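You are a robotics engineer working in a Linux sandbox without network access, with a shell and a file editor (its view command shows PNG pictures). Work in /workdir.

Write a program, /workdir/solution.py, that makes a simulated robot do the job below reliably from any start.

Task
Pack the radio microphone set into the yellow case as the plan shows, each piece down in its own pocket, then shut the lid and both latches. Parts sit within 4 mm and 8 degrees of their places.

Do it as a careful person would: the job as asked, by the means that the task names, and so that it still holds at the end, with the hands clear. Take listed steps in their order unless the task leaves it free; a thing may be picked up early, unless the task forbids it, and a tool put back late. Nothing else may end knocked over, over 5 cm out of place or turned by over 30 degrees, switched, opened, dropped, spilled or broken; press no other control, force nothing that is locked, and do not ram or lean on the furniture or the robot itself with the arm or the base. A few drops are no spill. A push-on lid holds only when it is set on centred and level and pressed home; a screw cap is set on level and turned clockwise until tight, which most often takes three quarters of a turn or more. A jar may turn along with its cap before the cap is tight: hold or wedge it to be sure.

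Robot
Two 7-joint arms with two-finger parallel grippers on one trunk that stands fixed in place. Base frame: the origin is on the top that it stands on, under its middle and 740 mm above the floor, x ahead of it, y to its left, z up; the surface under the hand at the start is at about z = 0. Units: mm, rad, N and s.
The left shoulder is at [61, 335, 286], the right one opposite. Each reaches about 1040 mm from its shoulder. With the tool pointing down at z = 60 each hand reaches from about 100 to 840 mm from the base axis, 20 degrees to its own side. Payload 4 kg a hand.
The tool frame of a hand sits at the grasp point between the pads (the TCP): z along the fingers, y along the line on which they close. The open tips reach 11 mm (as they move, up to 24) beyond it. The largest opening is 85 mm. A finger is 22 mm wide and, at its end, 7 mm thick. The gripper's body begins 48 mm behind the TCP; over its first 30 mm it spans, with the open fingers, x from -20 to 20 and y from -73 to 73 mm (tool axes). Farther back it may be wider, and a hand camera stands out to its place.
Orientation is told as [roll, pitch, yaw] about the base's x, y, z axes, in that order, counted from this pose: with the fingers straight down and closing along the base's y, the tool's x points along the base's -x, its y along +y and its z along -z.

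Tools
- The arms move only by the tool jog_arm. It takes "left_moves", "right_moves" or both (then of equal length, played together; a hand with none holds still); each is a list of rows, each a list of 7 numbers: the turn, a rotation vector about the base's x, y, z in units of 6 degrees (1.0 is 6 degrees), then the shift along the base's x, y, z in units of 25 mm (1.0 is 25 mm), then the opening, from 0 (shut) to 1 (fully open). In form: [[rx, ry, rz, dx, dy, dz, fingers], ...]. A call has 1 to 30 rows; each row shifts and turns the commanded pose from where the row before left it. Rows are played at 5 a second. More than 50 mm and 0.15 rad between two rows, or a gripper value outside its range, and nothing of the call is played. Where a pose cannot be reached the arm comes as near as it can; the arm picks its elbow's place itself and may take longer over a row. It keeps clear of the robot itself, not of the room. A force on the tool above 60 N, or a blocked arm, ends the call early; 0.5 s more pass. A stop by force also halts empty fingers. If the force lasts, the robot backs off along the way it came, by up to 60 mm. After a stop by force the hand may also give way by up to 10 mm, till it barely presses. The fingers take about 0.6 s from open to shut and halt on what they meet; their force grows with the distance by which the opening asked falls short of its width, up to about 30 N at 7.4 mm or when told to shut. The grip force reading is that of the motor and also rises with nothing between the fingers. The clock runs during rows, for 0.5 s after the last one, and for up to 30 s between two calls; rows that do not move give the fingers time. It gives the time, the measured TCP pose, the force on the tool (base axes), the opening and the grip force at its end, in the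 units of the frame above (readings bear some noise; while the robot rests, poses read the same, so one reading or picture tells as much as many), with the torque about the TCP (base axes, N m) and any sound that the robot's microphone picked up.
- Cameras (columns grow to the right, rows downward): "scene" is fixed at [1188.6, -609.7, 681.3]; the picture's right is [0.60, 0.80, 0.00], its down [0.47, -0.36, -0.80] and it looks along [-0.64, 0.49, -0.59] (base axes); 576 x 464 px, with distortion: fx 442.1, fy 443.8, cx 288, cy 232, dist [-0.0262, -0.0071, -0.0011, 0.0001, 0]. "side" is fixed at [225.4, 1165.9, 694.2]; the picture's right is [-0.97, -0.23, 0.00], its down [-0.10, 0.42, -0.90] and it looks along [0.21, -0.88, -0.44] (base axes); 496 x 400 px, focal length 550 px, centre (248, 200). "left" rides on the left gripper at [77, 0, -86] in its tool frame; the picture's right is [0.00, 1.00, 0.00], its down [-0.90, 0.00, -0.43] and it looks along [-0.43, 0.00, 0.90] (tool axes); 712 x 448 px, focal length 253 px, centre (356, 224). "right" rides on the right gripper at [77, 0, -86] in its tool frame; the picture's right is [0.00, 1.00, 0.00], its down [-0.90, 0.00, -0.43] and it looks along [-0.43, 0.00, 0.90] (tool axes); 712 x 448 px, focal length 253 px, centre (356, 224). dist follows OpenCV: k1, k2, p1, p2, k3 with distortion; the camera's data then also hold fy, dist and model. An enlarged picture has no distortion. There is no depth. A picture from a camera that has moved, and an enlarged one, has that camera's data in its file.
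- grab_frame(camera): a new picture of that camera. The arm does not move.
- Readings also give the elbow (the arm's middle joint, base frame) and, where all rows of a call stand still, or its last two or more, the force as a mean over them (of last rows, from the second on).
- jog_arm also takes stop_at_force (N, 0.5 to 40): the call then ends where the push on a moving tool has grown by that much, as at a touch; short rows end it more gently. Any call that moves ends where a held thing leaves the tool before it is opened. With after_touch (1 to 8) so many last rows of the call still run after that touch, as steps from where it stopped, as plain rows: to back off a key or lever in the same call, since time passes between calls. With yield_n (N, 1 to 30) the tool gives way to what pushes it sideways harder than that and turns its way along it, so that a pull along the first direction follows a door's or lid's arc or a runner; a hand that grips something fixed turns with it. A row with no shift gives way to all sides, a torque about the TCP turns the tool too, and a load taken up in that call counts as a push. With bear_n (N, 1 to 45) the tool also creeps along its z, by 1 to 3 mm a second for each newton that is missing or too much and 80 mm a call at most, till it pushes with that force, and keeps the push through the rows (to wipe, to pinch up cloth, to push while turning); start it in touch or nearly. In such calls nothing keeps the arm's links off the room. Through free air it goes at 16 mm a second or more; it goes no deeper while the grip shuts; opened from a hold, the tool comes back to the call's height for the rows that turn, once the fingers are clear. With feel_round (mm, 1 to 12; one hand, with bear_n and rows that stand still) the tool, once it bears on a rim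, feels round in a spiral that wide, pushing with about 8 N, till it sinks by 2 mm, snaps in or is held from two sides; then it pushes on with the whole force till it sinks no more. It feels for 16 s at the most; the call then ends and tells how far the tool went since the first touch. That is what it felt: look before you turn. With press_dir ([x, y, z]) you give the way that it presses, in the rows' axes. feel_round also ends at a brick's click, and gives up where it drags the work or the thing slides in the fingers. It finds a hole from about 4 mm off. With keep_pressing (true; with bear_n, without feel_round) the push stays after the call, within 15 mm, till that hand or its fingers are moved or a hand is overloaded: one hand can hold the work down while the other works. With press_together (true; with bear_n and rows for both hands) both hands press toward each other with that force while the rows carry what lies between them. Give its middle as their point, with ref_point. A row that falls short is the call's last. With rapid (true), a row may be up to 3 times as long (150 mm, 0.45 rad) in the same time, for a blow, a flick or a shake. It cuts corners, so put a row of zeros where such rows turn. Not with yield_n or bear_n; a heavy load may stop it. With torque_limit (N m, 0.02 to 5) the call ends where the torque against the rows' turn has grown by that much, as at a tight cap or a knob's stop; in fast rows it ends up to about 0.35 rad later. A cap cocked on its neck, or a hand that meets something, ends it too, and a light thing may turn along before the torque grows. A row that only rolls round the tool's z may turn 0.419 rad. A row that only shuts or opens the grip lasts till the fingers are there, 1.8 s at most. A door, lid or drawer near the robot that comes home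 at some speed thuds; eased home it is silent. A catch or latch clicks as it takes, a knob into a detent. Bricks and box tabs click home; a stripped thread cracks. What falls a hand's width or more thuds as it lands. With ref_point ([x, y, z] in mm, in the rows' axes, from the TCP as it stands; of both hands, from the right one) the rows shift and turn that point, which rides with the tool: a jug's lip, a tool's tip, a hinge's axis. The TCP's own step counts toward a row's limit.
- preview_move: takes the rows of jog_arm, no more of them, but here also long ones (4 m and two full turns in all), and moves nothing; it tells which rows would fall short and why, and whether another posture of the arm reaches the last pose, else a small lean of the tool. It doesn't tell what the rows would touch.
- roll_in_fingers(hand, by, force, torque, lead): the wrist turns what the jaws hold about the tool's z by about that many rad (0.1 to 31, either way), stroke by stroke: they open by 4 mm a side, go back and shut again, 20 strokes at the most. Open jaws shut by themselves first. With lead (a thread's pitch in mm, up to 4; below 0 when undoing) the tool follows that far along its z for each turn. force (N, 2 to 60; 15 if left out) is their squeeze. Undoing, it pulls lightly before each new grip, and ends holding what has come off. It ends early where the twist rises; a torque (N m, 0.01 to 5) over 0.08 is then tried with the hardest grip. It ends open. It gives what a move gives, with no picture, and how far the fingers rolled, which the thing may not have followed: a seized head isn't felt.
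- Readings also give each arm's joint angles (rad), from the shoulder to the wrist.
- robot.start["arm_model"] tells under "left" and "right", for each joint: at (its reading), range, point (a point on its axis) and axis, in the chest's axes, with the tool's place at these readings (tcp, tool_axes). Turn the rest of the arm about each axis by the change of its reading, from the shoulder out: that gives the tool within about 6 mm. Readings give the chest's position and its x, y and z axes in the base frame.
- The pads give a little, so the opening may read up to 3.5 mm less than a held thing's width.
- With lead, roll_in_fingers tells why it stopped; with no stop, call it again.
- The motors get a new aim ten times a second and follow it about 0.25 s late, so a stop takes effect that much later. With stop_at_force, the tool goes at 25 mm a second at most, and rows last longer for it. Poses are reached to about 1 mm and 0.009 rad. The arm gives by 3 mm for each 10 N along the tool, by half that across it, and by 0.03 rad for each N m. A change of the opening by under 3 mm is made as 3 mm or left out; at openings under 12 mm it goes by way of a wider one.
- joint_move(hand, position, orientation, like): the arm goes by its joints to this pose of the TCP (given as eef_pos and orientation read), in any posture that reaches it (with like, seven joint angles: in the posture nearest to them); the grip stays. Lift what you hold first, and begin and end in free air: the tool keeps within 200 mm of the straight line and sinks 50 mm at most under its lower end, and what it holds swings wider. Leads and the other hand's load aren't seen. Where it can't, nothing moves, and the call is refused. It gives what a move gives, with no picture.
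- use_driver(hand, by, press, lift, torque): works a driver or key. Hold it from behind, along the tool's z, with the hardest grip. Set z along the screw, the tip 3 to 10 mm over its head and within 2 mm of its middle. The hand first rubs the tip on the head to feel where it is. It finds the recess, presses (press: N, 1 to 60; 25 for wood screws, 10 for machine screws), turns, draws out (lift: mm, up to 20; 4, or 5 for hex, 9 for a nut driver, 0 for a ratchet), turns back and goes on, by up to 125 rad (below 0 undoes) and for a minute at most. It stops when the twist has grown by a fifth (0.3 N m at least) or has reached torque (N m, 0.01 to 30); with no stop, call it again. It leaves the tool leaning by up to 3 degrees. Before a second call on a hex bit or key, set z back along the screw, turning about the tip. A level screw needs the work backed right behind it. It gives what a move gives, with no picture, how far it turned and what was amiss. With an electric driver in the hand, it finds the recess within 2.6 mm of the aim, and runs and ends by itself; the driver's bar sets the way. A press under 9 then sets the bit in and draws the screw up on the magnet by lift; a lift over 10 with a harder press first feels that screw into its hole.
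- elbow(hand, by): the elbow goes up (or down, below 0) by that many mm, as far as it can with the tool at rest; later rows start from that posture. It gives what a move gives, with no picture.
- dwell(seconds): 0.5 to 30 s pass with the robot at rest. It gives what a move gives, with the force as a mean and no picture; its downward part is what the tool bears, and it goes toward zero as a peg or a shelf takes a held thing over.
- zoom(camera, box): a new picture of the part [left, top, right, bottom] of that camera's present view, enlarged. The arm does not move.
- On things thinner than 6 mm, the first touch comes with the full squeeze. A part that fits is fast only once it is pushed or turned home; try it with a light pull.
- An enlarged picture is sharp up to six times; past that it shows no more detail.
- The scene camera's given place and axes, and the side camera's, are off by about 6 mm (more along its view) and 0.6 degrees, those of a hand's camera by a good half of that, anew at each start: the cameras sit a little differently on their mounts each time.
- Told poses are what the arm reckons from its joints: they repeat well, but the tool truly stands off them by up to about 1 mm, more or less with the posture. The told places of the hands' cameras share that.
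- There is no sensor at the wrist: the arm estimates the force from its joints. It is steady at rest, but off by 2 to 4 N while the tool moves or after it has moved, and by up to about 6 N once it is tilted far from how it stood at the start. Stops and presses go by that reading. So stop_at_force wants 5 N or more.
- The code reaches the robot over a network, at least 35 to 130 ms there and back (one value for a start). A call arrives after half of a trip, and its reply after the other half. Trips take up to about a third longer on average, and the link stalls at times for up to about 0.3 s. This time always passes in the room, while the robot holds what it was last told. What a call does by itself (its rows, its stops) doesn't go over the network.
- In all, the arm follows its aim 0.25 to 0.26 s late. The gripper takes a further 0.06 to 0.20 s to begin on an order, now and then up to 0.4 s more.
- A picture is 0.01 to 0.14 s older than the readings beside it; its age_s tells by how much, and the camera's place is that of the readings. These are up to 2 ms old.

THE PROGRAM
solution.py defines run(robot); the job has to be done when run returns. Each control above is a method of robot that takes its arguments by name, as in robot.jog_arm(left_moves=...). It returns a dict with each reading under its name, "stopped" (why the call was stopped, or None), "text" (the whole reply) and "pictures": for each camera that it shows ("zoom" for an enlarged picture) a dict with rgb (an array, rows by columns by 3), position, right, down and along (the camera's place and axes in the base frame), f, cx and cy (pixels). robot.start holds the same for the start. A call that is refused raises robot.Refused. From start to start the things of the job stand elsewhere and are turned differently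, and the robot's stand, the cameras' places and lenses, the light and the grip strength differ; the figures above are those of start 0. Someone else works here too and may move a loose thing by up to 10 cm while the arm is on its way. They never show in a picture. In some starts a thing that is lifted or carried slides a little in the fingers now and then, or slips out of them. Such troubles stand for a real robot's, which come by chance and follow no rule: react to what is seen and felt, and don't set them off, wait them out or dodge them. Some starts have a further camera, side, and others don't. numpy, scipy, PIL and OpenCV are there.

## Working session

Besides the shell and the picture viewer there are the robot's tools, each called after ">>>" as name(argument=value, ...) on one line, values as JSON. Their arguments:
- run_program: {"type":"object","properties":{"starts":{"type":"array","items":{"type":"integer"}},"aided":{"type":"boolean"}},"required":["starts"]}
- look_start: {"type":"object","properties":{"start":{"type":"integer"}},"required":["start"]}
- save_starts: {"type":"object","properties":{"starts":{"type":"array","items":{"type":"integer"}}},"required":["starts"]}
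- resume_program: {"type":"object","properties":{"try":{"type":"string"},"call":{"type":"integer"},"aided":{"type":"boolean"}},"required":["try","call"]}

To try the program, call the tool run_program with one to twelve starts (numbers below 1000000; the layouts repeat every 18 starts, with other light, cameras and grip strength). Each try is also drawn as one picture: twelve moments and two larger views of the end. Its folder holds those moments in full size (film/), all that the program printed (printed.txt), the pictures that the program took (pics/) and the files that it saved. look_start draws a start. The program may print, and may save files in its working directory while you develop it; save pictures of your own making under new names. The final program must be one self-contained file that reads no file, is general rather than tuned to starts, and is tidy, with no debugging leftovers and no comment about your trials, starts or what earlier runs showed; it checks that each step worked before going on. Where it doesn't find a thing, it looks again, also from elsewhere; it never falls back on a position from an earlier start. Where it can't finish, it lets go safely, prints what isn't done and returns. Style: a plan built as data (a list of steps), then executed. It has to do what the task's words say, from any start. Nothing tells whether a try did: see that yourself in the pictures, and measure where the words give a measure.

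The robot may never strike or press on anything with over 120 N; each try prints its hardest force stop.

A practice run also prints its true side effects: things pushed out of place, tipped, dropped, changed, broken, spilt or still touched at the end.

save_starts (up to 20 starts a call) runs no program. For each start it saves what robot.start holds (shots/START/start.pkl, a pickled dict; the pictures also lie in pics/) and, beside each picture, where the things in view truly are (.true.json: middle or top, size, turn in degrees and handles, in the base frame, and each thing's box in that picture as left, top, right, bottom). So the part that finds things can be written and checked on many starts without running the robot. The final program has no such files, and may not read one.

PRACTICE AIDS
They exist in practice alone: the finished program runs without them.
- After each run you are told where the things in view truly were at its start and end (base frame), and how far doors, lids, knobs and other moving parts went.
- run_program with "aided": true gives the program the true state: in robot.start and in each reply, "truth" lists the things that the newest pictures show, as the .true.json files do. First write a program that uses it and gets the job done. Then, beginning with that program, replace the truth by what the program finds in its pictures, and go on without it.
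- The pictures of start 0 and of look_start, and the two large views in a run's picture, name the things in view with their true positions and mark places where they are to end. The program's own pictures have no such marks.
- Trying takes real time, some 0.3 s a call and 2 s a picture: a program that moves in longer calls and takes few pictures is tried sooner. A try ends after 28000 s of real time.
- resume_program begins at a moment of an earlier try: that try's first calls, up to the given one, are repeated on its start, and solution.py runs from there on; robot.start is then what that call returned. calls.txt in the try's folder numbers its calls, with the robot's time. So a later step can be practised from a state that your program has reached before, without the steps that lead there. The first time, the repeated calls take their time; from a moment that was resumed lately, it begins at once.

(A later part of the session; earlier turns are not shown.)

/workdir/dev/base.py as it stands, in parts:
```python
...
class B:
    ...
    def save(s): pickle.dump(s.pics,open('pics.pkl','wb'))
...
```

View /workdir/runs/040_start188/film.png

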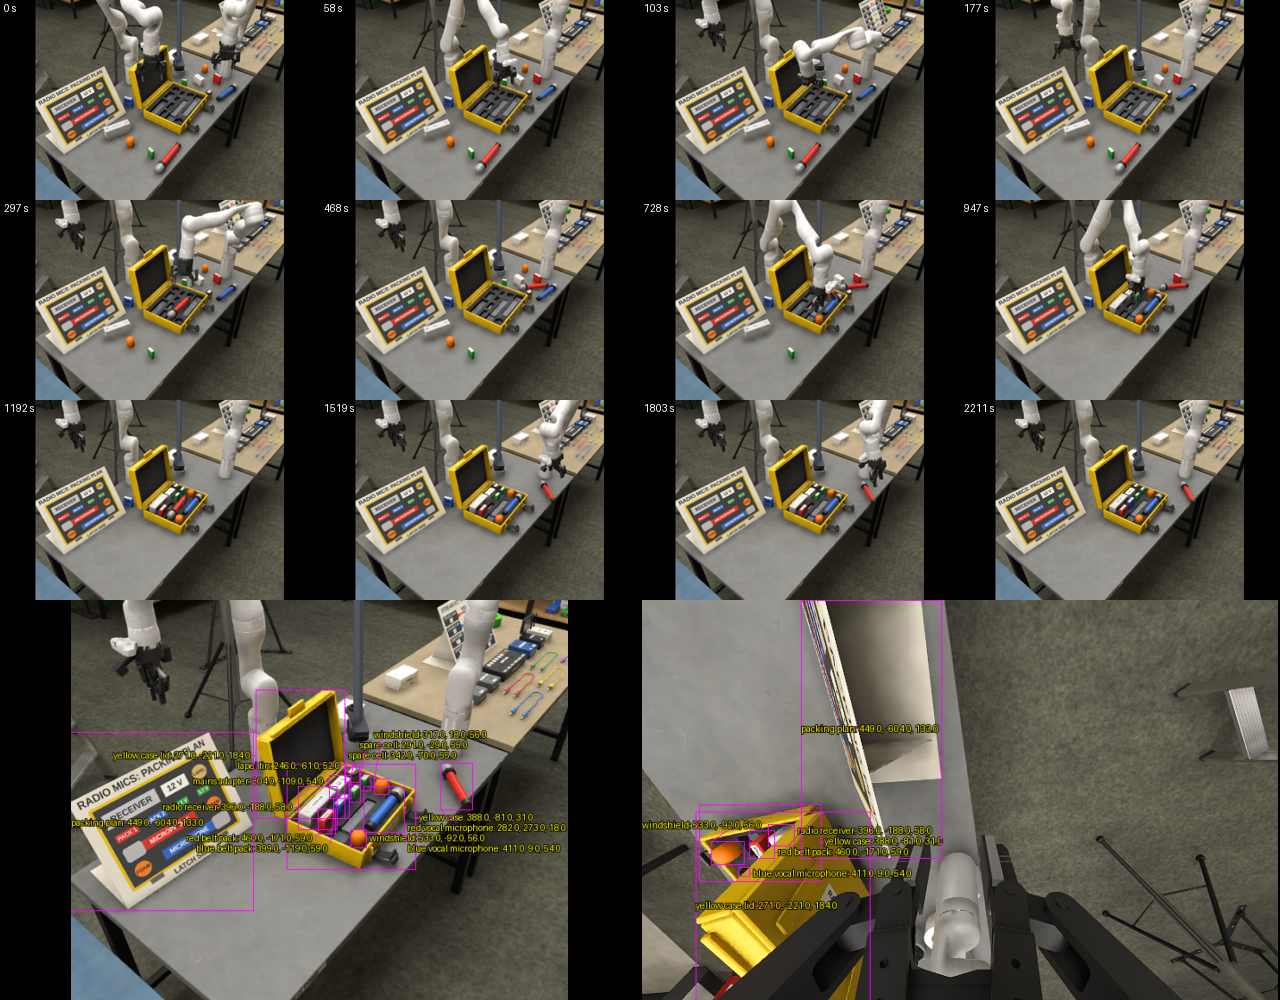

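```bash
cd /workdir && ls runs/040_start188/pics | grep png | sort -n | tr '\n' ' '; echo; grep -n "grab_frame\|zoom" runs/040_start188/calls.txt | awk '{print $1,$2,$4}' | tr '\n' ';' | cut -c1-6000
```

```text
000_left.png 000_right.png 000_scene.png 000_side.png 013_scene.png 014_side.png 019_right.png 020_scene.png 021_side.png 027_right.png 032_right.png 037_right.png 050_left.png 055_left.png 062_left.png 074_right.png 084_left.png 085_zoom.png 086_zoom.png 088_zoom.png 089_zoom.png 090_zoom.png 091_zoom.png 101_right.png 102_zoom.png 103_zoom.png 107_right.png 108_zoom.png 110_zoom.png 111_zoom.png 117_right.png 130_right.png 137_right.png 141_right.png 148_right.png 160_left.png 165_left.png 171_left.png 176_left.png 186_right.png 198_right.png 210_right.png 215_zoom.png 219_right.png 223_right.png 229_right.png 242_left.png 255_right.png 266_left.png 277_left.png 290_left.png 296_left.png 305_left.png 316_right.png 331_right.png 344_right.png 350_right.png 359_right.png 365_right.png 377_right.png 383_right.png 393_right.png 397_right.png 409_right.png 413_right.png 417_right.png 423_right.png 433_right.png 437_right.png 449_right.png 455_right.png 464_right.png 469_right.png 482_right.png 489_right.png 498_right.png 502_right.png 514_right.png 520_right.png 530_right.png 534_right.png 546_right.png 552_right.png 562_right.png 566_right.png 578_right.png 584_right.png 593_right.png 599_right.png 611_right.png 617_right.png 621_right.png 628_right.png 640_right.png 644_right.png 648_right.png 652_right.png 658_right.png 670_right.png 683_right.png 693_right.png 697_right.png 701_zoom.png 706_right.png 716_left.png 729_left.png 741_left.png 745_left.png 749_left.png 753_left.png 758_left.png 770_left.png 782_left.png 793_left.png 797_zoom.png 802_zoom.png 806_left.png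 811_left.png 823_left.png 834_left.png 838_left.png 842_left.png 846_left.png 851_left.png 863_left.png 875_left.png 879_zoom.png 883_left.png 887_left.png 892_left.png 904_left.png 915_left.png 919_left.png 923_left.png 928_left.png 933_left.png 959_right.png 972_right.png 997_right.png 998_zoom.png 1002_right.png 1014_right.png 1020_right.png 1029_right.png 1037_left.png 1048_left.png 1060_left.png 1071_left.png 1076_left.png 1080_left.png 1084_left.png 1089_left.png 1101_left.png 1112_left.png 1116_left.png 1120_left.png 1124_zoom.png 
11:11 25.7 grab_frame;12:12 25.9 grab_frame;16:16 32.6 grab_frame;17:17 33.0 grab_frame;18:18 33.1 grab_frame;23:23 46.5 grab_frame;27:27 52.6 grab_frame;31:31 59.2 grab_frame;41:41 82.9 grab_frame;45:45 90.7 grab_frame;50:50 104.5 grab_frame;59:59 130.4 grab_frame;67:67 147.5 grab_frame;68:68 151.8 zoom;69:69 154.5 zoom;70:70 156.9 zoom;71:71 157.3 zoom;72:72 158.8 zoom;73:73 159.6 zoom;81:81 177.3 grab_frame;82:82 177.9 zoom;83:83 178.9 zoom;87:87 185.1 grab_frame;88:88 186.9 zoom;89:89 188.6 zoom;90:90 188.9 zoom;95:95 203.6 grab_frame;107:107 220.1 grab_frame;113:113 227.0 grab_frame;117:117 231.2 grab_frame;123:123 254.0 grab_frame;134:134 277.0 grab_frame;138:138 283.6 grab_frame;143:143 297.8 grab_frame;148:148 307.2 grab_frame;156:156 355.5 grab_frame;168:168 372.5 grab_frame;179:179 396.8 grab_frame;183:183 401.8 zoom;187:187 408.4 grab_frame;191:191 413.9 grab_frame;196:196 452.9 grab_frame;208:208 476.7 grab_frame;220:220 500.9 grab_frame;231:231 522.5 grab_frame;241:241 539.3 grab_frame;253:253 555.7 grab_frame;259:259 562.4 grab_frame;268:268 572.8 grab_frame;278:278 600.8 grab_frame;292:292 645.1 grab_frame;304:304 664.6 grab_frame;310:310 671.8 grab_frame;319:319 682.2 grab_frame;324:324 693.7 grab_frame;336:336 712.9 grab_frame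;342:342 719.3 grab_frame;351:351 729.7 grab_frame;355:355 735.6 grab_frame;367:367 752.7 grab_frame;371:371 755.9 grab_frame;375:375 760.3 grab_frame;381:381 766.6 grab_frame;390:390 776.8 grab_frame;394:394 782.7 grab_frame;406:406 799.1 grab_frame;412:412 805.8 grab_frame;420:420 815.1 grab_frame;425:425 826.6 grab_frame;438:438 847.9 grab_frame;444:444 854.3 grab_frame;453:453 865.1 grab_frame;457:457 872.9 grab_frame;469:469 890.9 grab_frame;475:475 897.3 grab_frame;484:484 907.9 grab_frame;488:488 915.1 grab_frame;500:500 932.9 grab_frame;506:506 939.3 grab_frame;515:515 949.6 grab_frame;519:519 955.4 grab_frame;531:531 974.0 grab_frame;537:537 980.3 grab_frame;546:546 990.5 grab_frame;551:551 1001.2 grab_frame;563:563 1018.7 grab_frame;569:569 1025.5 grab_frame;573:573 1029.4 grab_frame;579:579 1052.9 grab_frame;591:591 1080.7 grab_frame;595:595 1087.7 grab_frame;599:599 1091.6 grab_frame;603:603 1099.5 grab_frame;608:608 1140.4 grab_frame;620:620 1177.2 grab_frame;632:632 1210.9 grab_frame;642:642 1227.7 grab_frame;646:646 1231.2 grab_frame;650:650 1236.7 zoom;655:655 1245.8 grab_frame;664:664 1300.3 grab_frame;677:677 1324.0 grab_frame;688:688 1343.8 grab_frame;692:692 1348.8 grab_frame;696:696 1354.0 grab_frame;700:700 1360.1 grab_frame;705:705 1401.8 grab_frame;716:716 1427.3 grab_frame;728:728 1441.4 grab_frame;739:739 1463.5 grab_frame;743:743 1466.7 zoom;748:748 1481.0 zoom;752:752 1488.9 grab_frame;756:756 1524.0 grab_frame;768:768 1537.3 grab_frame;779:779 1560.8 grab_frame;783:783 1567.7 grab_frame;787:787 1575.8 grab_frame;791:791 1581.8 grab_frame;795:795 1619.5 grab_frame;807:807 1633.8 grab_frame;819:819 1655.4 grab_frame;823:823 1661.0 zoom;827:827 1666.1 grab_frame;831:831 1673.8 grab_frame;835:835 1707.8 grab_frame;847:847 1722.0 grab_frame;858:858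 1744.6 grab_frame;862:862 1750.7 grab_frame;866:866 1758.8 grab_frame;871:871 1773.2 grab_frame;875:875 1811.2 grab_frame;901:901 1857.3 grab_frame;914:914 1878.1 grab_frame;938:938 1916.7 grab_frame;939:939 1917.0 zoom;943:943 1921.5 grab_frame;955:955 1939.0 grab_frame;961:961 1945.4 grab_frame;970:970 1955.5 grab_frame;978:978 1999.1 grab_frame;988:988 2037.5 grab_frame;1000:1000 2050.9 grab_frame;1011:1011 2071.7 grab_frame;1016:1016 2081.2 grab_frame;1020:1020 2084.6 grab_frame;1024:1024 2090.9 grab_frame;1028:1028 2123.5 grab_frame;1040:1040 2137.6 grab_frame;1051:1051 2157.4 grab_frame;1055:1055 2162.0 grab_frame;1059:1059 2165.0 grab_frame;1063:1063 2173.1 zoom;
```

```bash
cd /workdir && cat src/j_packing.py
```

```text
# ---------------------------------------------------------------- moving the pieces

EMPTY, SLACK = 8.0, 0.8 # fingers that stand closer than this, or squeeze less, hold nothing
HOME, SUNK = 3.5, 11.0  # a piece that stops closer than this over its seat is down, or at least past the pocket's rim
ASTRAY = 6.5            # a hand that has sunk farther than this from its aim has tipped the piece over the rim
EASY_REACH = 660.0      # from a shoulder, on the level


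class Mover(Workplace):
    """Takes pieces up, and sets them down in a pocket or on the table."""

    def choose(self, pieces, targets, awkward=False, suits=lambda target: True):
        """The cheapest transfer of one of the pieces that an arm can go through, with the poses that lead to it, or None."""
        options = []
        for piece, hand in itertools.product(pieces, self.hands):
            solids = self.scene.solids(piece) + self.other(hand).parked
            options += [(cost + hand.idle, transfer, solids) for cost, transfer in transfers(hand, solids, piece, targets, awkward)]
        extra = Counter({transfer.grasp.frame: self.dice.uniform(0, 2 * self.unrest) for _, transfer, _ in options})
        for _ in range(min(len(options), 40)):
            _, transfer, solids = options.pop(np.argmin([cost + extra[t.grasp.frame] + extra[t.target.frame] for cost, t, _ in options]))
            if not suits(transfer.target):
                extra[transfer.target.frame] += 100
                continue
            ways = rehearse(transfer, solids)
            if ways and self.cleared(transfer.hand, ways[0] + ways[1]):
                return transfer, ways[0]
            extra[transfer.grasp.frame] += 2
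            extra[transfer.target.frame] += 0.5
        return None

    def places(self, piece):
        """Targets on the handiest free spots of the table, at which the piece is no farther from upright than now."""
        skin, case, room = piece.skin(), self.scene.case.frame, Solids(self.scene.solids(piece)[1:])
        as_it_is = Frame((0, 0, (skin[:, 3] - skin[:, :3] @ piece.frame.axes[2]).max()), piece.frame.axes)
        ways = [(Frame.flat(0, 0, case.yaw + yaw) @ frame, turns) for yaw in np.radians(range(0, 360, 45))
                for frame, turns in (*rests(piece.kind), (as_it_is, piece.turns)) if turns <= piece.turns]
        outlines = np.array([frame(skin[:, :3]) for frame, _ in ways])
        spots = np.array([(a + b) / 2 for a, b in itertools.combinations_with_replacement(self.spots, 2) if np.linalg.norm(a - b) < 300])
        reaches = np.array([np.linalg.norm((spots - hand.arm.shoulder)[:, :2], axis=1) for hand in self.hands])
        merits = room.clearance(spots[:, None] + 30 * UP, 0, far=200) - 200 * (case.local(spots)[:, 1] > 100) - 200 * (reaches.min(0) < 200)
        fitting = {}
        for reach in reaches:
            chosen = []
            for index in np.argsort(1000 * (reach > EASY_REACH) - merits):
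                if len(chosen) < 3 and all(np.linalg.norm(spots[index] - other) > 50 for other in chosen):
                    fitting[index] = room.clearance(outlines + spots[index], skin[:, 3]) > 10
                    chosen += [spots[index]] * int(fitting[index].any())
        return [Target(frame.shifted(spots[index]), 2.0, 20 * turns - merits[index] / 40)
                for index, fits in fitting.items() for frame, turns in itertools.compress(ways, fits)]

    def take(self, transfer, way_in):
        """Goes over the piece, grips it and lifts it."""
        hand, piece, grasp = transfer[:3]
        hand.grip = transfer.opening
        hand.go(*way_in)
        self.review(hand, piece)
        pose = hand.near(taking(piece, grasp))
        hover = shifted(pose, HOVER * transfer.rise)
        hand.go(shifted(pose, 45 * transfer.rise))
        if hand.feel(pose) > 4:
            hand.back_off(hover)
            piece.touches += 1
            if piece.touches > 2 * bool(piece.turns):
                self.lose(piece)
            raise Setback(f"the fingers touched something at the {piece.kind.name}")
        hand.fingers(0)
        if not (EMPTY if piece.kind is WINDSHIELD else grasp.width - 4) < hand.opening < grasp.width + 2.5:
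            hand.fingers(transfer.opening)
            hand.back_off(hover)
            self.lose(piece)
            raise Setback(f"the fingers missed the {piece.kind.name}")
        hand.load, hand.grasp, hand.held = piece, grasp, grasp.frame.inverse()
        hand.go(hover, stride=20)

    def watch_load(self, hand):
        """Sees how the piece lies in the fingers, and that it is still there; gives the picture."""
        picture, piece = hand.look(), hand.load
        found = see_held(picture, piece.kind, hand.grasp)
        if found.score > LIKELY:
            hand.held = found.frame
        piece.frame = hand.tool @ hand.held
        if hand.opening < EMPTY or hand.squeeze < SLACK and found.score < SURE:
            hand.load = None
            self.lose(piece)
            raise Setback(f"the {piece.kind.name} has slipped out of the fingers")
        return picture

    def follow_case(self, hand, picture, reach=4.0):
        """Sees where the open case stands; False if the hand had to rise to find it."""
        if self.see_case(hand, picture, reach):
            return True
        self.travel(hand, np.r_[hand.aim[:2], max(hand.aim[2], 260), hand.aim[3:]])
        picture = hand.look()
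        if not (self.see_case(hand, picture, 6) or self.hunt_case(hand, picture, 130, 0.8)):
            raise Setback("the case is not where it was")
        return False

    def placing(self, hand, target):
        """The pose at which a hand sets its load on a target, as it now lies in the fingers."""
        piece = hand.load
        for _, _, pose in placings(Space(hand.arm, self.solids(hand, piece)), piece.kind, hand.held.inverse(), hand.grasp.width, [target], -1):
            return hand.near(pose)
        raise Setback(f"the {piece.kind.name} has slid too far in the fingers")

    def let_go(self, hand):
        """Opens the fingers a little and draws them up clear of the piece."""
        hand.load = None
        hand.fingers(hand.grasp.width + LET_GO)
        hand.back_off(shifted(hand.aim, HOVER * UP))

    def insert(self, hand, target, pocket):
        """Carries the piece over its pocket, lines it up by sight and lowers it till it sits."""
        case, piece = self.scene.case, hand.load
        place = case.frame.inverse() @ target.frame
        clear = (FOAM_TOP + 6 - place.origin[2] + piece.kind.size[2] / 2) * UP

        def put():
            return self.placing(hand, target._replace(frame=case.frame @ place))

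        for _ in range(4):
            self.travel(hand, over(put(), piece.kind, target))
            if not self.follow_case(hand, self.watch_load(hand)):
                continue
            self.travel(hand, over(put(), piece.kind, target))
            if hand.feel(shifted(put(), clear)) > HOME:
                hand.back_off(over(put(), piece.kind, target))
                continue
            if not self.follow_case(hand, self.watch_load(hand), 2.5):
                continue
            hand.go(shifted(put(), clear), stride=10)
            home = put()
            if hand.feel(shifted(home, -0.7 * UP)) > HOME + 0.7:
                self.watch_load(hand)
                hand.bear(10.0, feel_round=4.5)
            if hand.pose[2] - home[2] < SUNK and np.linalg.norm((hand.pose - home)[:2]) < ASTRAY:
                break
            hand.back_off(np.r_[hand.aim[:2], shifted(home, clear)[2:]])
        else:
            raise Setback(f"the {piece.kind.name} does not go into the {pocket.name}")
        certain = (hand.tool @ hand.grasp.frame.inverse()).origin[2] - place.origin[2] < HOME
        piece.pocket, piece.seat = pocket, place
        self.let_go(hand)
        picture = hand.look()
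        if self.follow_case(hand, picture) and not self.sits(hand, picture, piece) or not (certain or self.pat(hand, piece)):
            self.lose(piece)
            raise Setback(f"the {piece.kind.name} does not sit in the {pocket.name}")
        self.unrest = 0

    def sits(self, hand, picture, piece):
        """Whether the picture shows a piece down in its pocket."""
        place = self.scene.case.frame @ piece.seat
        found = settle([picture], piece.kind, place, self.blockers(hand, piece), (1.5, 1.5, 3, 0.03, 0.03, 0.03))
        return found.score > SURE and is_seated(found.frame, place)

    def pat(self, hand, piece):
        """Whether the shut fingers feel the top of the packed piece under them as low as it should be."""
        above, top = hand.aim, piece.seat.origin[2] + (MIC_RADIUS if piece.kind.form == "mic" else piece.kind.size[2] / 2)
        low = shifted(above, UP * (top - hand.tool(oblong(0, 0, tip_reach(0), 22, 14))[:, 2].min()))
        hand.fingers(0)
        short = hand.feel(low)
        hand.back_off(above)
        return short < HOME + 1

    def set_down(self, hand, target):
        """Sets the piece that a hand holds on the table; how it stands there is then seen anew."""
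        piece = hand.load
        self.travel(hand, over(self.placing(hand, target), piece.kind, target))
        self.watch_load(hand)
        put = self.placing(hand, target)
        hand.go(over(put, piece.kind, target), stride=25)
        if hand.feel(shifted(put, -3 * UP)) > 22:
            hand.back_off(over(put, piece.kind, target))
            self.watch_load(hand)
            self.spots = [spot for spot in self.spots if np.linalg.norm(spot[:2] - target.frame.origin[:2]) > 30] or self.spots
            raise Setback(f"something is in the way of the {piece.kind.name}")
        piece.frame = target.frame
        self.let_go(hand)
        self.lose(piece)

    def put_away(self, hand):
        """Sets the piece that a hand holds on the best free spot that it can get to."""
        piece = hand.load
        self.watch_load(hand)
        space = Space(hand.arm, self.solids(hand, piece))
        options = placings(space, piece.kind, hand.held.inverse(), hand.grasp.width, self.places(piece))
        options.sort(key=lambda option: option[0] + 5 * abs(option[2][4]) + self.dice.uniform(0, 2 * self.unrest)
                     + np.linalg.norm(option[2][:3] - hand.aim[:3]) / 100)
        spheres = load_spheres(piece, hand.held, hand.grasp.width)
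        for _, target, put in options[:25]:
            route = space.route(hand.joints, hand.aim, over(put, piece.kind, target), spheres, loaded=True)
            if route and hand.can([*route.poses, np.r_[put[:3], route.poses[-1][3:]]]):
                return self.set_down(hand, target)
        raise Setback(f"there is no place for the {piece.kind.name}")

    def put_down(self, hand):
        """Lowers the piece that a hand holds onto whatever is right under it, and lets it go there."""
        piece, above = hand.load, hand.aim
        if hand.feel(np.r_[above[:2], 15, above[3:]]) < HOME:
            hand.back_off(above)
            raise Setback(f"there is nothing to set the {piece.kind.name} down on")
        piece.frame = hand.tool @ hand.held
        self.lose(piece)
        self.let_go(hand)

    def free_hands(self):
        """Has the hands set down what they hold."""
        for hand in self.hands:
            for _ in range(3):
                if hand.load:
                    attempt(f"free the {hand.side} hand", self.put_away, hand)
            if hand.load:
                self.put_down(hand)

    def recover(self):
        """Frees the hands after a setback, and takes them up and out of the way."""
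        self.unrest += 1
        self.free_hands()
        for hand in self.hands:
            if hand.aim[2] < 200:
                attempt("raise a hand", self.travel, hand, np.r_[hand.aim[:2], 200, hand.aim[3:]])
        self.withdraw()
```

```bash
cd /workdir && cat dev/mont.py; python - <<'E'
from PIL import Image, ImageDraw
ns='130_right 137_right 141_right 148_right 160_left 165_left 171_left 176_left 186_right 198_right 210_right 215_zoom 219_right 223_right 229_right 242_left'.split()
W,H=534,336;c=4
im=Image.new('RGB',(W*c,H*4))
for k,n in enumerate(ns):
    p=Image.open(f'runs/040_start188/pics/{n}.png').convert('RGB'); p.thumbnail((W,H)); ImageDraw.Draw(p).text((5,5),n,fill=(255,0,0)); im.paste(p,(k%c*W,k//c*H))
im.save('/tmp/m.png')
E
sed -n 90,160p runs/040_start188/calls.txt | tr '\n' ';'
```

```text
import sys,pickle,cv2,numpy as np
def mont(ims,out,cols=2,scale=1.,labels=None):
    h=max(i.shape[0] for i in ims); w=max(i.shape[1] for i in ims)
    rows=-(-len(ims)//cols); M=np.zeros((rows*h,cols*w,3),np.uint8)
    for k,i in enumerate(ims):
        i=np.ascontiguousarray(i).copy()
        if i.ndim==2: i=np.dstack([i]*3)
        if labels: cv2.putText(i,str(labels[k]),(5,18),0,0.6,(255,255,0),2)
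        M[k//cols*h:k//cols*h+i.shape[0],k%cols*w:k%cols*w+i.shape[1]]=i
    if scale!=1: M=cv2.resize(M,None,fx=scale,fy=scale,interpolation=cv2.INTER_AREA)
    cv2.imwrite(out,M[:,:,::-1])
if __name__=='__main__':
    P=pickle.load(open(sys.argv[1]+'/pics.pkl','rb')); idx=eval(sys.argv[2])
    mont([P[i]['rgb'] for i in idx],'out/m.png',int(sys.argv[3]) if len(sys.argv)>3 else 2,float(sys.argv[4]) if len(sys.argv)>4 else 1,[f"{i} {P[i].get('tag')}" for i in idx])
90 188.9 s zoom;91 190.1 s preview_move;92 196.7 s jog_arm;93 202.3 s jog_arm;94 203.4 s dwell;95 203.6 s grab_frame;96 204.9 s jog_arm;97 206.0 s dwell;98 208.6 s jog_arm;99 209.8 s dwell;100 211.0 s jog_arm;101 212.1 s dwell;102 214.0 s jog_arm;103 215.1 s dwell;104 215.2 s preview_move;105 218.9 s jog_arm;106 220.0 s dwell;107 220.1 s grab_frame;108 220.6 s preview_move;109 221.4 s jog_arm;110 222.6 s dwell;111 225.6 s jog_arm;112 226.8 s dwell;113 227.0 s grab_frame;114 228.1 s jog_arm;115 229.2 s dwell;116 230.7 s jog_arm;117 231.2 s grab_frame;118 248.6 s jog_arm;119 250.1 s jog_arm;120 251.2 s dwell;121 252.8 s jog_arm;122 253.9 s dwell;123 254.0 s grab_frame;124 254.3 s preview_move;125 255.7 s jog_arm;126 256.8 s dwell;127 257.0 s preview_move;128 263.7 s jog_arm;129 268.7 s jog_arm;130 269.8 s dwell;131 270.5 s preview_move;132 275.7 s jog_arm;133 276.9 s dwell;134 277.0 s grab_frame;135 277.7 s preview_move;136 282.4 s jog_arm;137 283.5 s dwell;138 283.6 s grab_frame;139 283.9 s preview_move;140 290.5 s jog_arm;141 296.6 s jog_arm;142 297.7 s dwell;143 297.8 s grab_frame;144 298.0 s preview_move;145 304.7 s jog_arm;146 305.9 s jog_arm;147 307.0 s dwell;148 307.2 s grab_frame;149 337.3 s preview_move;150 342.7 s jog_arm;151 343.9 s dwell;152 344.0 s preview_move;153 350.6 s jog_arm;154 354.2 s jog_arm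;155 355.4 s dwell;156 355.5 s grab_frame;157 356.6 s jog_arm;158 357.7 s dwell;159 360.1 s jog_arm;160 361.3 s dwell;
```

View /tmp/m.png

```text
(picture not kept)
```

```bash
cd /workdir && cat src/i_workplace.py
```

```text
# ---------------------------------------------------------------- getting about and looking round

SAFE_HEIGHT = 400.0     # above the open lid and the plan
HIGH_UP = (SAFE_HEIGHT - 15, SAFE_HEIGHT + 30)
AHEAD = Frame((400, 0, 0))  # the middle of what the hands reach
BEHIND = -40.0          # no hand goes farther back than this to look
SEARCH_RADIUS = 720.0   # how far from the case pieces are looked for
FALL_REACH = 250.0      # how far from where it was last seen a piece may lie fallen


class Workplace:
    """The two hands and what they have seen. One hand works while the other is parked."""

    def __init__(self, robot):
        self.robot = robot
        self.hands = [Hand(robot, side) for side in ("left", "right")]
        self.scene = Scene()
        self.wanted = {pocket: pocket.kinds[0] for pocket in POCKETS}
        self.spots = []     # places on the table where pieces have stood
        self.lost = []      # where pieces were last seen that are now missing
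        self.unrest = 0     # the setbacks since a piece last went in; they vary the choice of grasp and place
        self.dice = np.random.default_rng(1)

    def other(self, hand):
        return self.hands[hand is self.hands[0]]

    def solids(self, hand, without=None):
        other = self.other(hand)
        return self.scene.solids(without) + other.arm.solids(other.joints, other.opening)

    def blockers(self, hand, without=None):
        """What can hide something from a hand's camera; its load has a margin, lest its outline pass for an edge behind it."""
        load = Piece(hand.load.kind, hand.tool @ hand.held).solids() if hand.load else []
        return Solids(self.solids(hand, without or hand.load) + hand.arm.solids(hand.joints, hand.opening)[:3]
                      + [solid._replace(half=solid.half + 3) for solid in load])

    def travel(self, hand, goal):
        """Takes a hand, with what it holds, to a pose by a clear route."""
        load = hand.load
        spheres = load_spheres(load, hand.held, hand.opening) if load else hand_spheres(max(hand.opening, hand.grip))
        route = Space(hand.arm, self.solids(hand, load)).route(hand.joints, hand.aim, goal, spheres, bool(load), approved=hand.can)
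        if route is None:
            raise Setback(f"the {hand.side} hand has no clear way")
        hand.go(*route.poses, stride=34.0 if load else ROW_SHIFT)

    def swing_out(self, hand):
        """Raises a hand above everything, and brings its arm by the joints to where it parks."""
        reach = hand.aim[:2] - hand.arm.shoulder[:2]
        high = np.r_[hand.arm.shoulder[:2] + reach * min(1, 440 / np.linalg.norm(reach)), SAFE_HEIGHT + 50, hand.aim[3:]]
        for goal in (np.r_[hand.aim[:2], max(hand.aim[2], SAFE_HEIGHT - 20), hand.aim[3:]], high):
            hand.play(eased(hand.aim, goal, ROW_SHIFT))
            hand.aim = hand.pose
        if hand.pose[2] < SAFE_HEIGHT - 30 or not hand.jump(shifted(hand.park, 60 * UP)):
            raise Setback(f"the {hand.side} arm cannot take up its working posture")
        hand.go(np.r_[hand.park[:5], hand.aim[5]])

    def raise_hands(self):
        for hand in self.hands:
            if not hand.idle:
                self.swing_out(hand)

    def park(self, hand):
        """Takes a hand out of the way, and its arm back into the posture with the elbow on top."""
        if not hand.idle and not attempt("park a hand", self.travel, hand, hand.park):
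            hand.feel(shifted(hand.aim, np.clip(hand.aim[2] - 300, -100, 0) * hand.tool.axes[:, 2]))
            hand.aim = hand.pose
            if not attempt("park a hand", self.travel, hand, hand.park):
                self.swing_out(hand)
        if np.abs(hand.joints - hand.arm.posture(hand.park)).max() > 0.4:
            hand.jump(hand.park)

    def withdraw(self):
        for hand in self.hands:
            self.park(hand)

    def cleared(self, hand, poses):
        """Parks the other hand; whether this one can then go through some poses."""
        self.park(self.other(hand))
        return hand.can(poses)

    def visit(self, points, worth, heights, near, hands=None, facing=UP, suits=lambda pose: True):
        """Takes a hand to where it best sees these points; gives the hand and how well it sees each."""
        options = []
        for hand in hands or self.hands:
            solids = self.scene.solids() + self.other(hand).parked
            space, blockers = Space(hand.arm, solids), Solids([*solids, hand.arm.base])
            count = 700
            aims = points[self.dice.choice(len(points), count, p=worth / worth.sum())]
            height = self.dice.uniform(*heights, count)
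            poses = np.c_[aims[:, :2] + facing[:2] * height[:, None] + self.dice.normal(0, 0.4, (count, 2)) * height[:, None], height,
                          np.zeros(count), self.dice.uniform(-0.45, 0.5, count), self.dice.uniform(-np.pi, np.pi, count)]
            links, stretch = space.arm_gaps(poses)
            handy = (links > 25) & (stretch > 260) & (stretch < 700) & (poses[:, 0] > BEHIND)
            poses = poses[handy & np.array([suits(pose) for pose in poses])][:130]
            for pose in poses[space.gaps(poses, hand_spheres(FULL_OPENING)) > 35] if len(poses) else []:
                shares = hand.shares(pose, points, facing, near, blockers)
                gain = shares @ worth / (1 + np.linalg.norm(pose[:3] - hand.aim[:3]) / 3000)
                options.append((gain, hand, pose, shares, space))
        for gain, hand, pose, shares, space in sorted(options, key=lambda option: -option[0])[:15]:
            route = gain > 0 and space.route(hand.joints, hand.aim, pose, hand_spheres(FULL_OPENING), detours=25 * bool(self.scene.board))
            if route and self.cleared(hand, route.poses):
                hand.grip = FULL_OPENING
                hand.go(*route.poses)
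                return hand, shares
        raise Setback("no hand gets a view of the place")

    def empty_pockets(self):
        return [pocket for pocket in POCKETS if all(piece.pocket is not pocket for piece in self.scene.pieces)]

    def packed(self):
        return [piece for piece in self.scene.pieces if piece.pocket]

    def loose(self):
        return [piece for piece in self.scene.pieces if not piece.pocket]

    def missing(self):
        """The kinds of piece that are neither packed nor seen on the table."""
        kinds = list(THE_SET)
        for piece in self.scene.pieces:
            kinds.remove(piece.kind)
        return kinds

    def lose(self, piece):
        """Forgets where a piece is, so that it is looked for anew."""
        self.scene.pieces.remove(piece)
        self.lost.append(piece.frame.origin)

    def see_case(self, hand, picture, reach):
        """Fits the open case to a picture; False if it does not show within that reach of where it was."""
        case = self.scene.case
        frame, found = refine(picture, open_case_edges(self.empty_pockets()), case.frame, (reach / 2, reach / 2, 0.7, 0.003, 0.003, reach / 300),
                              self.blockers(hand), reaches=np.geomspace(reach, 1, 4))
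        if found.support < 0.5 - 4 / max(found.count, 1):
            return False
        case.frame = Frame.flat(*frame.origin[:2], frame.yaw)
        return True

    def hunt_case(self, hand, picture, reach, swing):
        """Finds the open case in a picture though it has been shifted and turned; False if it does not show."""
        case = self.scene.case
        before = case.frame
        case.frame = locate([picture], case_marks(), before, reach, swing)[1]
        frames = [case.frame @ Frame.flat(0, 0, yaw) for yaw in np.radians(np.arange(-4, 4.1, 1))]
        case.frame = search([picture], open_case_edges(self.empty_pockets()), frames, 15, 3, self.blockers(hand))[0][1]
        if self.see_case(hand, picture, 6):
            return True
        case.frame = before
        return False

    def overviews(self):
        """The first picture of every camera, and new ones of the fixed cameras."""
        shots = self.robot.start["pictures"]
        fixed = [name for name in shots if name not in ("left", "right")]
        return [*(hand.first_picture for hand in self.hands), *(Picture(shots[name]) for name in fixed),
                *(Picture(self.robot.grab_frame(camera=name)["pictures"][name]) for name in fixed)]

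    def find_case(self):
        """Goes over the places where the overviews seem to show the case, till it is seen from above."""
        guesses = [locate([picture], case_marks(), AHEAD, 800) for picture in self.overviews()]
        for _, frame in sorted(guesses, key=lambda guess: -guess[0]):
            self.scene.case = Case(frame)
            points = frame([(pocket.x, pocket.y, FOAM_TOP) for pocket in POCKETS])
            hand, _ = self.visit(points, np.ones(len(points)), HIGH_UP, 450)
            if self.hunt_case(hand, hand.look(), 250, np.pi):
                return
        raise Setback("the case is not in sight")

    def find_plan(self):
        """Finds the plan's board in the overviews, or else by looking round from high up."""
        pictures, ring, unseen = self.overviews(), circle(*self.scene.case.frame.origin[:2], 130, 450), np.ones(40)
        for _ in range(8):
            found = max((match_plan(picture, AHEAD, 900) for picture in pictures), key=lambda option: option.score)
            if found.score > FAINT:
                self.scene.board = found.frame
                return
            hand, shares = self.visit(ring, unseen, HIGH_UP, 600)
            pictures, unseen = [hand.look()], unseen * (1 - 0.7 * shares)
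        raise Setback("the plan is not in sight")

    def calibrate_cameras(self):
        """Finds how each hand's camera truly sits, from views of the empty case."""
        case = self.scene.case
        points = case.frame([(pocket.x, pocket.y, FOAM_TOP) for pocket in POCKETS])
        pictures = {}
        for hand in sorted(self.hands, key=lambda hand: np.linalg.norm(hand.aim[:3] - case.frame.origin)):
            yaws = []
            for heights in ((250, 330), (150, 200), (150, 200)):
                self.visit(points, np.ones(len(points)), heights, 260, [hand],
                           suits=lambda pose: all(abs(wrap(pose[5] - yaw)) > 1.2 for yaw in yaws))
                yaws.append(hand.aim[5])
                pictures.setdefault(hand, []).append(hand.look(points.mean(0), 170))
        frame, mounts, found = calibrate(case.frame, list(pictures.values()))
        if found.support < 0.45:
            self.find_case()
            raise Setback("the views of the case do not agree")
        case.frame = frame
        for hand, mount in zip(pictures, mounts):
            hand.mount = mount

    def read_plan(self):
        """Reads from the plan which of two like pieces goes where."""
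        pairs = [pocket for pocket in POCKETS if len(pocket.kinds) > 1]
        sheet = sheet_frame(self.scene.board)
        points = self.scene.board(np.concatenate([patch(pocket) for pocket in POCKETS]))
        hand, _ = self.visit(points + 6 * sheet.axes[:, 2], np.ones(len(points)), (250, SAFE_HEIGHT), 500, facing=sheet.axes[:, 2])
        picture = hand.look(points.mean(0), 250)
        score, board, _ = match_plan(picture, self.scene.board, 200)
        if score < FAINT:
            self.find_plan()
            raise Setback("the plan is not where it seemed to be")
        self.scene.board = board
        for pocket in pairs:
            pixels = picture.project(board(patch(pocket)))
            self.wanted[pocket] = max(pocket.kinds, key=lambda kind: sample(picture.channel(kind.tint), pixels).mean())
        if len({self.wanted[pocket] for pocket in pairs}) < len(pairs):
            raise Setback("the plan cannot be read")

    def notice(self, hand, picture):
        """Takes a closer look at whatever in a picture could be a missing piece that stands on the table."""
        for tint in ("red", "blue", "green", "orange", "gold", "pale"):
            for point in hints(picture, tint):
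                kinds = {kind for kind in self.missing() if kind.tint == tint or kind is TIN and tint == "pale"}
                blockers = self.blockers(hand)
                if np.linalg.norm(point - self.scene.case.frame.origin) > SEARCH_RADIUS:
                    continue
                if blockers.clearance(point[None, None], 0)[0] < 6 or blockers.hide(picture.camera.origin, point[None])[0]:
                    continue
                guesses = [(match(picture, kind, point, 30 if kind.size[0] > 100 else 20, blockers), kind)
                           for kind in kinds if kind.text or not self.lost]
                for guess, kind in sorted(guesses, key=lambda pair: -pair[0].score):
                    if guess.score > LIKELY + 0.1 * (tint == "pale") and guess.shown > 0.75 and self.identify(hand, kind, guess.frame):
                        break

    def identify(self, hand, kind, guess):
        """Keeps a piece if an enlarged picture shows it where it is guessed to be; its print tells which way round it is."""
        picture = hand.look(guess.origin, max(kind.size) / 2 + 25)
        found = match(picture, kind, guess.origin, 12, self.blockers(hand))
        ahead, back = read_label(picture, kind, found.frame) if kind.text else (1, 0)
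        if found.score < (SURE if kind.text else BEYOND_DOUBT) or found.shown < 0.75 or max(ahead, back) < LEGIBLE:
            return False
        self.scene.pieces.append(Piece(kind, found.frame @ Frame.flat(0, 0, np.pi * (back > ahead))))
        self.spots += [found.frame.origin * (1, 1, 0)] * (not self.lost)
        return True

    def notice_fallen(self, picture, inspected):
        """Inspects the patches in a picture that could be a lost piece."""
        eye, known = picture.camera.origin, Solids(self.scene.solids())

        def resting(point):
            """Where a piece that shows in the direction of a point would lie on what is behind it."""
            ray = point + np.outer(np.arange(-130, 130, 4), unit(point - eye))
            return ray[max(np.argmax(known.hide(eye, ray)) - 7, 0)]

        for kind in set(self.missing()):
            alike = [solid for piece in self.scene.pieces if kind.tint in ("pale", piece.kind.tint) for solid in piece.solids()]
            if kind is TIN:
                alike += [solid for solid in self.scene.case.solids() if solid.name != "foam"]
            reach = FALL_REACH if kind.form == "box" else SEARCH_RADIUS
            points = [resting(point) for point in hints(picture, kind.tint, alike + board_solids(self.scene.board))
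                      if any(np.linalg.norm((point - last)[:2]) < reach for last in self.lost)]
            for point in points[:3]:
                if kind in self.missing() and all(other is not kind or np.linalg.norm(point - place) > 20 for other, place in inspected):
                    inspected.append((kind, point))
                    self.inspect(kind, point)

    def look_round(self, point, radius):
        """Enlarged pictures of a ball from up to three sides."""
        pictures = []
        for bearing in self.scene.case.frame.yaw + np.radians([-90, 0, 180, 90]):
            facing = turn(yaw=bearing) @ unit(np.array([0.7, 0, 1]))
            try:
                hand, _ = self.visit(point[None] + 15 * UP, np.ones(1), (190, 260), 260, facing=facing,
                                     suits=lambda pose: unit(self.hands[0].eye(pose).origin - point) @ facing > 0.92)
            except Setback:
                continue
            pictures.append(hand.look(point, radius))
            if len(pictures) == 3:
                break
        return pictures

    def inspect(self, kind, point):
        """Keeps a piece that lies near a point in whatever way, and gives up on those that it has pushed aside."""
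        pictures = self.look_round(point, max(kind.size) / 2 + 45)
        if len(pictures) < 2:
            return
        known, movable = self.scene.solids(), {other.kind.name for other in self.loose()} - {kind.name}
        found = match_fallen(pictures, kind, point, known, movable)
        if FAINT < found.score < BEYOND_DOUBT:
            found = max(found, match_fallen(pictures, kind, found.frame.origin, known, movable), key=lambda option: option.score)
        if found.score < (SURE + BEYOND_DOUBT) / 2:
            return
        piece = Piece(kind, oriented(pictures, kind, found.frame))
        if not piece.turns:
            piece.frame = standing(kind, piece.frame.origin, piece.frame.yaw)
        for other in self.loose():
            if piece.gap(other) < -7:
                self.lose(other)
        self.scene.pieces.append(piece)

    def count_in(self, piece):
        """Counts a loose piece as packed if it lies in its pocket."""
        local, axis = self.scene.case.frame.inverse() @ piece.frame, 0 if piece.kind.form == "mic" else 2
        for pocket in self.empty_pockets():
            place = seat(pocket)
            if self.wanted[pocket] is piece.kind and is_seated(local, place) and local.axes[:, axis] @ place.axes[:, axis] > 0.995:
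                piece.pocket, piece.seat = pocket, Frame(place.origin, local.axes)

    def sweep(self, around, reach, heights, views):
        """Looks over a part of the table, from where it shows most that is not yet seen, till no piece is missing."""
        steps = np.linspace(-reach, reach, 31)
        cells = np.array([(around[0] + x, around[1] + y, 40) for x in steps for y in steps if np.hypot(x, y) < reach])
        cells[self.scene.case.holds(cells) & bool(self.lost), 2] = CARRY_BOTTOM
        unseen, inspected = np.exp(-2 * (np.linalg.norm((cells - around)[:, :2], axis=1) / reach) ** 2), []
        for _ in range(views):
            if not self.missing():
                return
            gaps = Solids(self.scene.solids()[1:]).clearance(cells[:, None], 0, far=500)
            hand, shares = self.visit(cells, unseen * (gaps > 15) * np.exp(-(gaps / 200) ** 2) + 1e-9, heights, heights[1] + 30)
            picture = hand.look()
            self.notice(hand, picture)
            if self.lost:
                self.notice_fallen(picture, inspected)
            unseen = unseen * (1 - 0.9 * shares)

    def survey(self):
        """Looks for the missing pieces: first where they were last seen, then all over the table."""
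        for last in self.lost[::-1]:
            self.sweep(last, FALL_REACH, (200, 300), 3)
        self.sweep(self.scene.case.frame.origin, SEARCH_RADIUS, (230, SAFE_HEIGHT), 8)
        missing = self.missing()
        if missing:
            # a microphone that was seen back to front would cover its neighbour, so these are looked for anew
            self.scene.pieces = [piece for piece in self.scene.pieces if piece.pocket or piece.kind.form != "mic"]
            raise Setback("not found: " + ", ".join(kind.name for kind in missing))
        self.lost = []
        for piece in self.loose():
            self.count_in(piece)

    def track(self, hand, picture, piece):
        """Follows a loose piece in a picture; gives how far it has moved, or None if it does not show near where it was."""
        blockers = self.blockers(hand, piece)
        start = search([picture], piece_edges(piece.kind), [piece.frame], 9, 3, blockers)[0][1]
        found = settle([picture], piece.kind, start, blockers)
        moved = np.linalg.norm(found.frame.origin - piece.frame.origin)
        if found.score < (FAINT if moved < 3 else SURE):
            return None
        piece.frame = found.frame
        return moved

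    def review(self, hand, wanted):
        """Looks anew at the wanted piece under a hand, and at the loose ones around it."""
        picture, changed = hand.look(), []
        for piece in self.loose():
            shown = judge(picture, piece_edges(piece.kind), piece.frame, self.blockers(hand, piece)).shown
            if piece is wanted or shown > 0.55 and np.linalg.norm(piece.frame.origin - picture.camera.origin) < 330:
                moved = self.track(hand, picture, piece)
                if moved is None and (piece is wanted or shown > 0.8):
                    self.lose(piece)
                if piece not in self.scene.pieces or moved and moved > 8:
                    changed.append(piece.kind.name)
        if changed:
            raise Setback("not where it was: " + ", ".join(changed))
```

```bash
cd /workdir && python - <<'E'
from PIL import Image, ImageDraw
ns='137_right 141_right 148_right 165_left 171_left 176_left'.split()
W,H=712,448;c=3
im=Image.new('RGB',(W*c,H*2))
for k,n in enumerate(ns):
    p=Image.open(f'runs/040_start188/pics/{n}.png').convert('RGB'); p.thumbnail((W,H)); ImageDraw.Draw(p).text((5,5),n,fill=(255,0,0)); im.paste(p,(k%c*W,k//c*H))
im.save('/tmp/m.png')
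E
cat runs/040_start188/pics/148_right.json; echo; cat dev/debug.py; cat dev/lib.py
```

```text
{"position": [376.3, -20.4, 222.5], "right": [0.6936, 0.7204, 0.0034], "down": [0.5713, -0.5529, 0.6066], "along": [0.4388, -0.4189, -0.795], "f": 252.8, "cx": 356.0, "cy": 224.0, "age_s": 0.098}
# ================= development wrapper
import pickle as _pk, time as _time, traceback as _tb, functools as _ft
_N={'radio receiver':RECEIVER,'mains adapter':ADAPTER,'lapel tin':TIN,'red belt pack':RED_PACK,'blue belt pack':BLUE_PACK,'spare cell':CELL,'windshield':WINDSHIELD,'red vocal microphone':RED_MIC,'blue vocal microphone':BLUE_MIC}
class _D: last=None; text=''; reply={}; cmd={}; pics=[]; truth=[]; t=0; calls=0; job=None; stack=[]
_LOG=open('log.txt','w'); _MV=open('moves.txt','w')
def _log(*a): print(f'[{_D.calls} {_D.t:.0f}s]',*a,flush=True,file=_LOG)
class _R:
    def __init__(s,r): s.r=r; s.start=r.start; s.Refused=r.Refused; _D.truth=r.start.get('truth') or []
    def __getattr__(s,n):
        f=getattr(s.r,n)
        def g(**k):
            try: d=f(**k)
            except s.r.Refused as e: _log('REFUSED',n,e); raise
            _D.text=d.get('text','').replace('\n',' '); _D.reply=d
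            _D.calls+=1; _D.t=d.get('time_s',_D.t)
            if d.get('truth') and n in('grab_frame','zoom'): _D.truth=d['truth']
            if d.get('stopped') and 'as much as was asked' not in d['stopped']: _log('  STOP',n,d['stopped'][:200])
            for ln in d.get('text','').splitlines():
                if 'leant' in ln: _log('  LEAN',n,ln,_D.stack,d.get('left_joint angles'),d.get('right_joint angles')); print('LEAN',_D.calls,ln,_D.stack[-1:])
            if d.get('heard'): _log('  HEARD',d['heard'])
            for sd in('left','right'):
                if _D.job and (h:=_D.job.hands[sd=='right']).load and h.load.kind is WINDSHIELD and sd+'_opening' in d: print(_D.calls,f'{_D.t:.1f} GRIP',n,sd,round(h.grip,1),d[sd+'_opening'],d[sd+'_gripper_force'],d[sd+'_eef_pos'],_D.stack[-1:],d.get('stopped'),file=_MV,flush=True)
                if sd+'_eef_pos' not in d: continue
                rows=k.get(sd+'_moves'); m=np.array(d[sd+'_eef_pos'])
                if rows is not None and sd in _D.cmd: _D.cmd[sd]=_D.cmd[sd]+25*np.array(rows)[:,3:6].sum(0)
                if rows is not None or k.get('hand')==sd: print(_D.calls,f'{_D.t:.1f}',n,sd,len(rows or []),'pos',m,'err',(m-_D.cmd.get(sd,m)).round(1),'open',d[sd+'_opening'],'F',d[sd+'_contact_force'],{a:b for a,b in k.items() if 'moves' not in a and n=='jog_arm'},d.get('stopped'),_D.stack[-1:],file=_MV,flush=True)
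                if sd not in _D.cmd or (d.get('stopped') and rows is not None) or k.get('hand')==sd: _D.cmd[sd]=m
            return d
        return g
_look=Hand.look
def _look2(self,*a,**k):
    p=_look(self,*a,**k)
    _D.pics.append(dict(jpg=cv2.imencode('.png',p.rgb)[1],position=p.told.origin,right=p.told.axes[:,0],down=p.told.axes[:,1],along=p.told.axes[:,2],f=p.focal[0],cx=p.centre[0]+.5,cy=p.centre[1]+.5,tcp=p.tool.origin,R=p.tool.axes,opening=p.opening,cam=self.side,truth=_D.truth,tag=_D.stack[-1] if _D.stack else '',call=_D.calls,mount=(self.mount.origin,self.mount.axes),state=_state()))
    p.index=len(_D.pics)-1
    return p
Hand.look=_look2
def _state():
    j=_D.job
    if not j: return None
    s=j.scene; F=lambda f: None if f is None else (f.origin,f.axes)
    return dict(case=F(s.case and s.case.frame),lid=s.case and s.case.lid,board=F(s.board),pieces=[(p.kind.name,F(p.frame),POCKETS.index(p.pocket) if p.pocket else None,F(p.seat)) for p in s.pieces],mounts=[F(h.mount) for h in j.hands],joints=[h.joints for h in j.hands],aims=[h.aim for h in j.hands],spots=list(j.spots))
def _vs(kind,frame):
    c=[t for t in _D.truth if _N.get(t['name']) is kind]
    if not c or frame is None: return ''
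    t=min(c,key=lambda t:np.linalg.norm(frame.origin-t['centre']))
    return f"err {(frame.origin-t['centre']).round(1)} {np.degrees(wrap(frame.yaw-np.radians(t['yaw']))):.1f} tilt {t.get('tilt')}"
def _case(f):
    t=[t for t in _D.truth if t['name']=='yellow case']
    return f"case {f.origin[:2].round(1)} {np.degrees(f.yaw):.2f}"+(f" err {(f.origin-t[0]['centre'])[:2].round(1)} {np.degrees(wrap(f.yaw-np.radians(t[0]['yaw']))):.1f}" if t else '')
def _watch(owner,name,show=None,quiet=False):
    get=(lambda:owner[name]) if isinstance(owner,dict) else (lambda:getattr(owner,name))
    try: f=get()
    except (KeyError,AttributeError): return
    def g(*a,**k):
        if a and isinstance(a[0],Workplace): _D.job=a[0]
        _D.stack.append(name); t0=_time.process_time()
        try: r=f(*a,**k)
        except Setback as e:
            if not getattr(e,'told',0): _log(name,'SETBACK',e); e.told=1
            raise
        finally: _D.stack.pop()
        m=show(r,*a,**k) if show else ''
        if m is not None and not quiet: _log(name,m,f'cpu {_time.process_time()-t0:.1f}' if _time.process_time()-t0>1.5 else '')
        return r
    owner.__setitem__(name,g) if isinstance(owner,dict) else setattr(owner,name,g)
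_G=globals()
exec(open('/workdir/dev/watches.py').read())
_run=run
def run(robot):
    try:
        if 'arm_model' in robot.start: _pk.dump(robot.start,open('start.pkl','wb'))
        _run(_R(robot))
    except Exception: print(_tb.format_exc())
    finally: _pk.dump(_D.pics,open('pics.pkl','wb')); _log('END cpu',round(_time.process_time()),'pics',len(_D.pics))

def _restore(robot,run,index):
    import os
    d=_pk.load(open(f'/workdir/runs/{run}/pics.pkl','rb'))[index]; st=d['state']
    p=f'/workdir/runs/{run}/start.pkl'; robot.start=_pk.load(open(p if os.path.exists(p) else f"/workdir/shots/{run.split('start')[1]}/start.pkl",'rb')); _pk.dump(robot.start,open('start.pkl','wb'))
    j=Job(robot); _D.job=j; r=robot.dwell(seconds=.5); _D.calls=d['call']+1; s=j.scene
    s.case=Case(Frame(*st['case'])); s.case.lid=st['lid']; s.board=Frame(*st['board'])
    for n,f,pk,se in st['pieces']:
        p=Piece(next(k for k in THE_SET if k.name==n),Frame(*f)); s.pieces.append(p)
        if pk is not None: p.pocket=POCKETS[pk]; p.seat=Frame(*se)
    j.spots=[np.array(t['centre'])*(1,1,0) for t in robot.start.get('truth') or [] if t['name'] in _N] if 'spots' not in st else st['spots']
    for h,m,a in zip(j.hands,st['mounts'],st['aims']): h.mount=Frame(*m); h.aim=a; h.read(r); h.aim=h.pose; h.grip=h.opening if h.opening<84 else 85.
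    return j
import glob,sys,pickle,json
def load(upto='zz'):
    src=''.join(open(f).read()+'\n\n' for f in sorted(glob.glob('/workdir/src/*.py')) if f.split('/')[-1]<=upto)
    open('/tmp/joined.py','w').write(src)
    g={'__name__':'sol'}; exec(compile(src,'/tmp/joined.py','exec'),g); g['G']=g; return {k:v for k,v in g.items() if k!='__name__'}
NAMES={'radio receiver':'RECEIVER','mains adapter':'ADAPTER','lapel tin':'TIN','red belt pack':'RED_PACK','blue belt pack':'BLUE_PACK','spare cell':'CELL','windshield':'WINDSHIELD','red vocal microphone':'RED_MIC','blue vocal microphone':'BLUE_MIC'}
def truth(s):
    T={}
    for f in glob.glob(f'/workdir/shots/{s%18}/pics/*.true.json'):
        for t in json.load(open(f))['things']: T[(t['name'],tuple(t['centre']))]=t
    return list(T.values())
```

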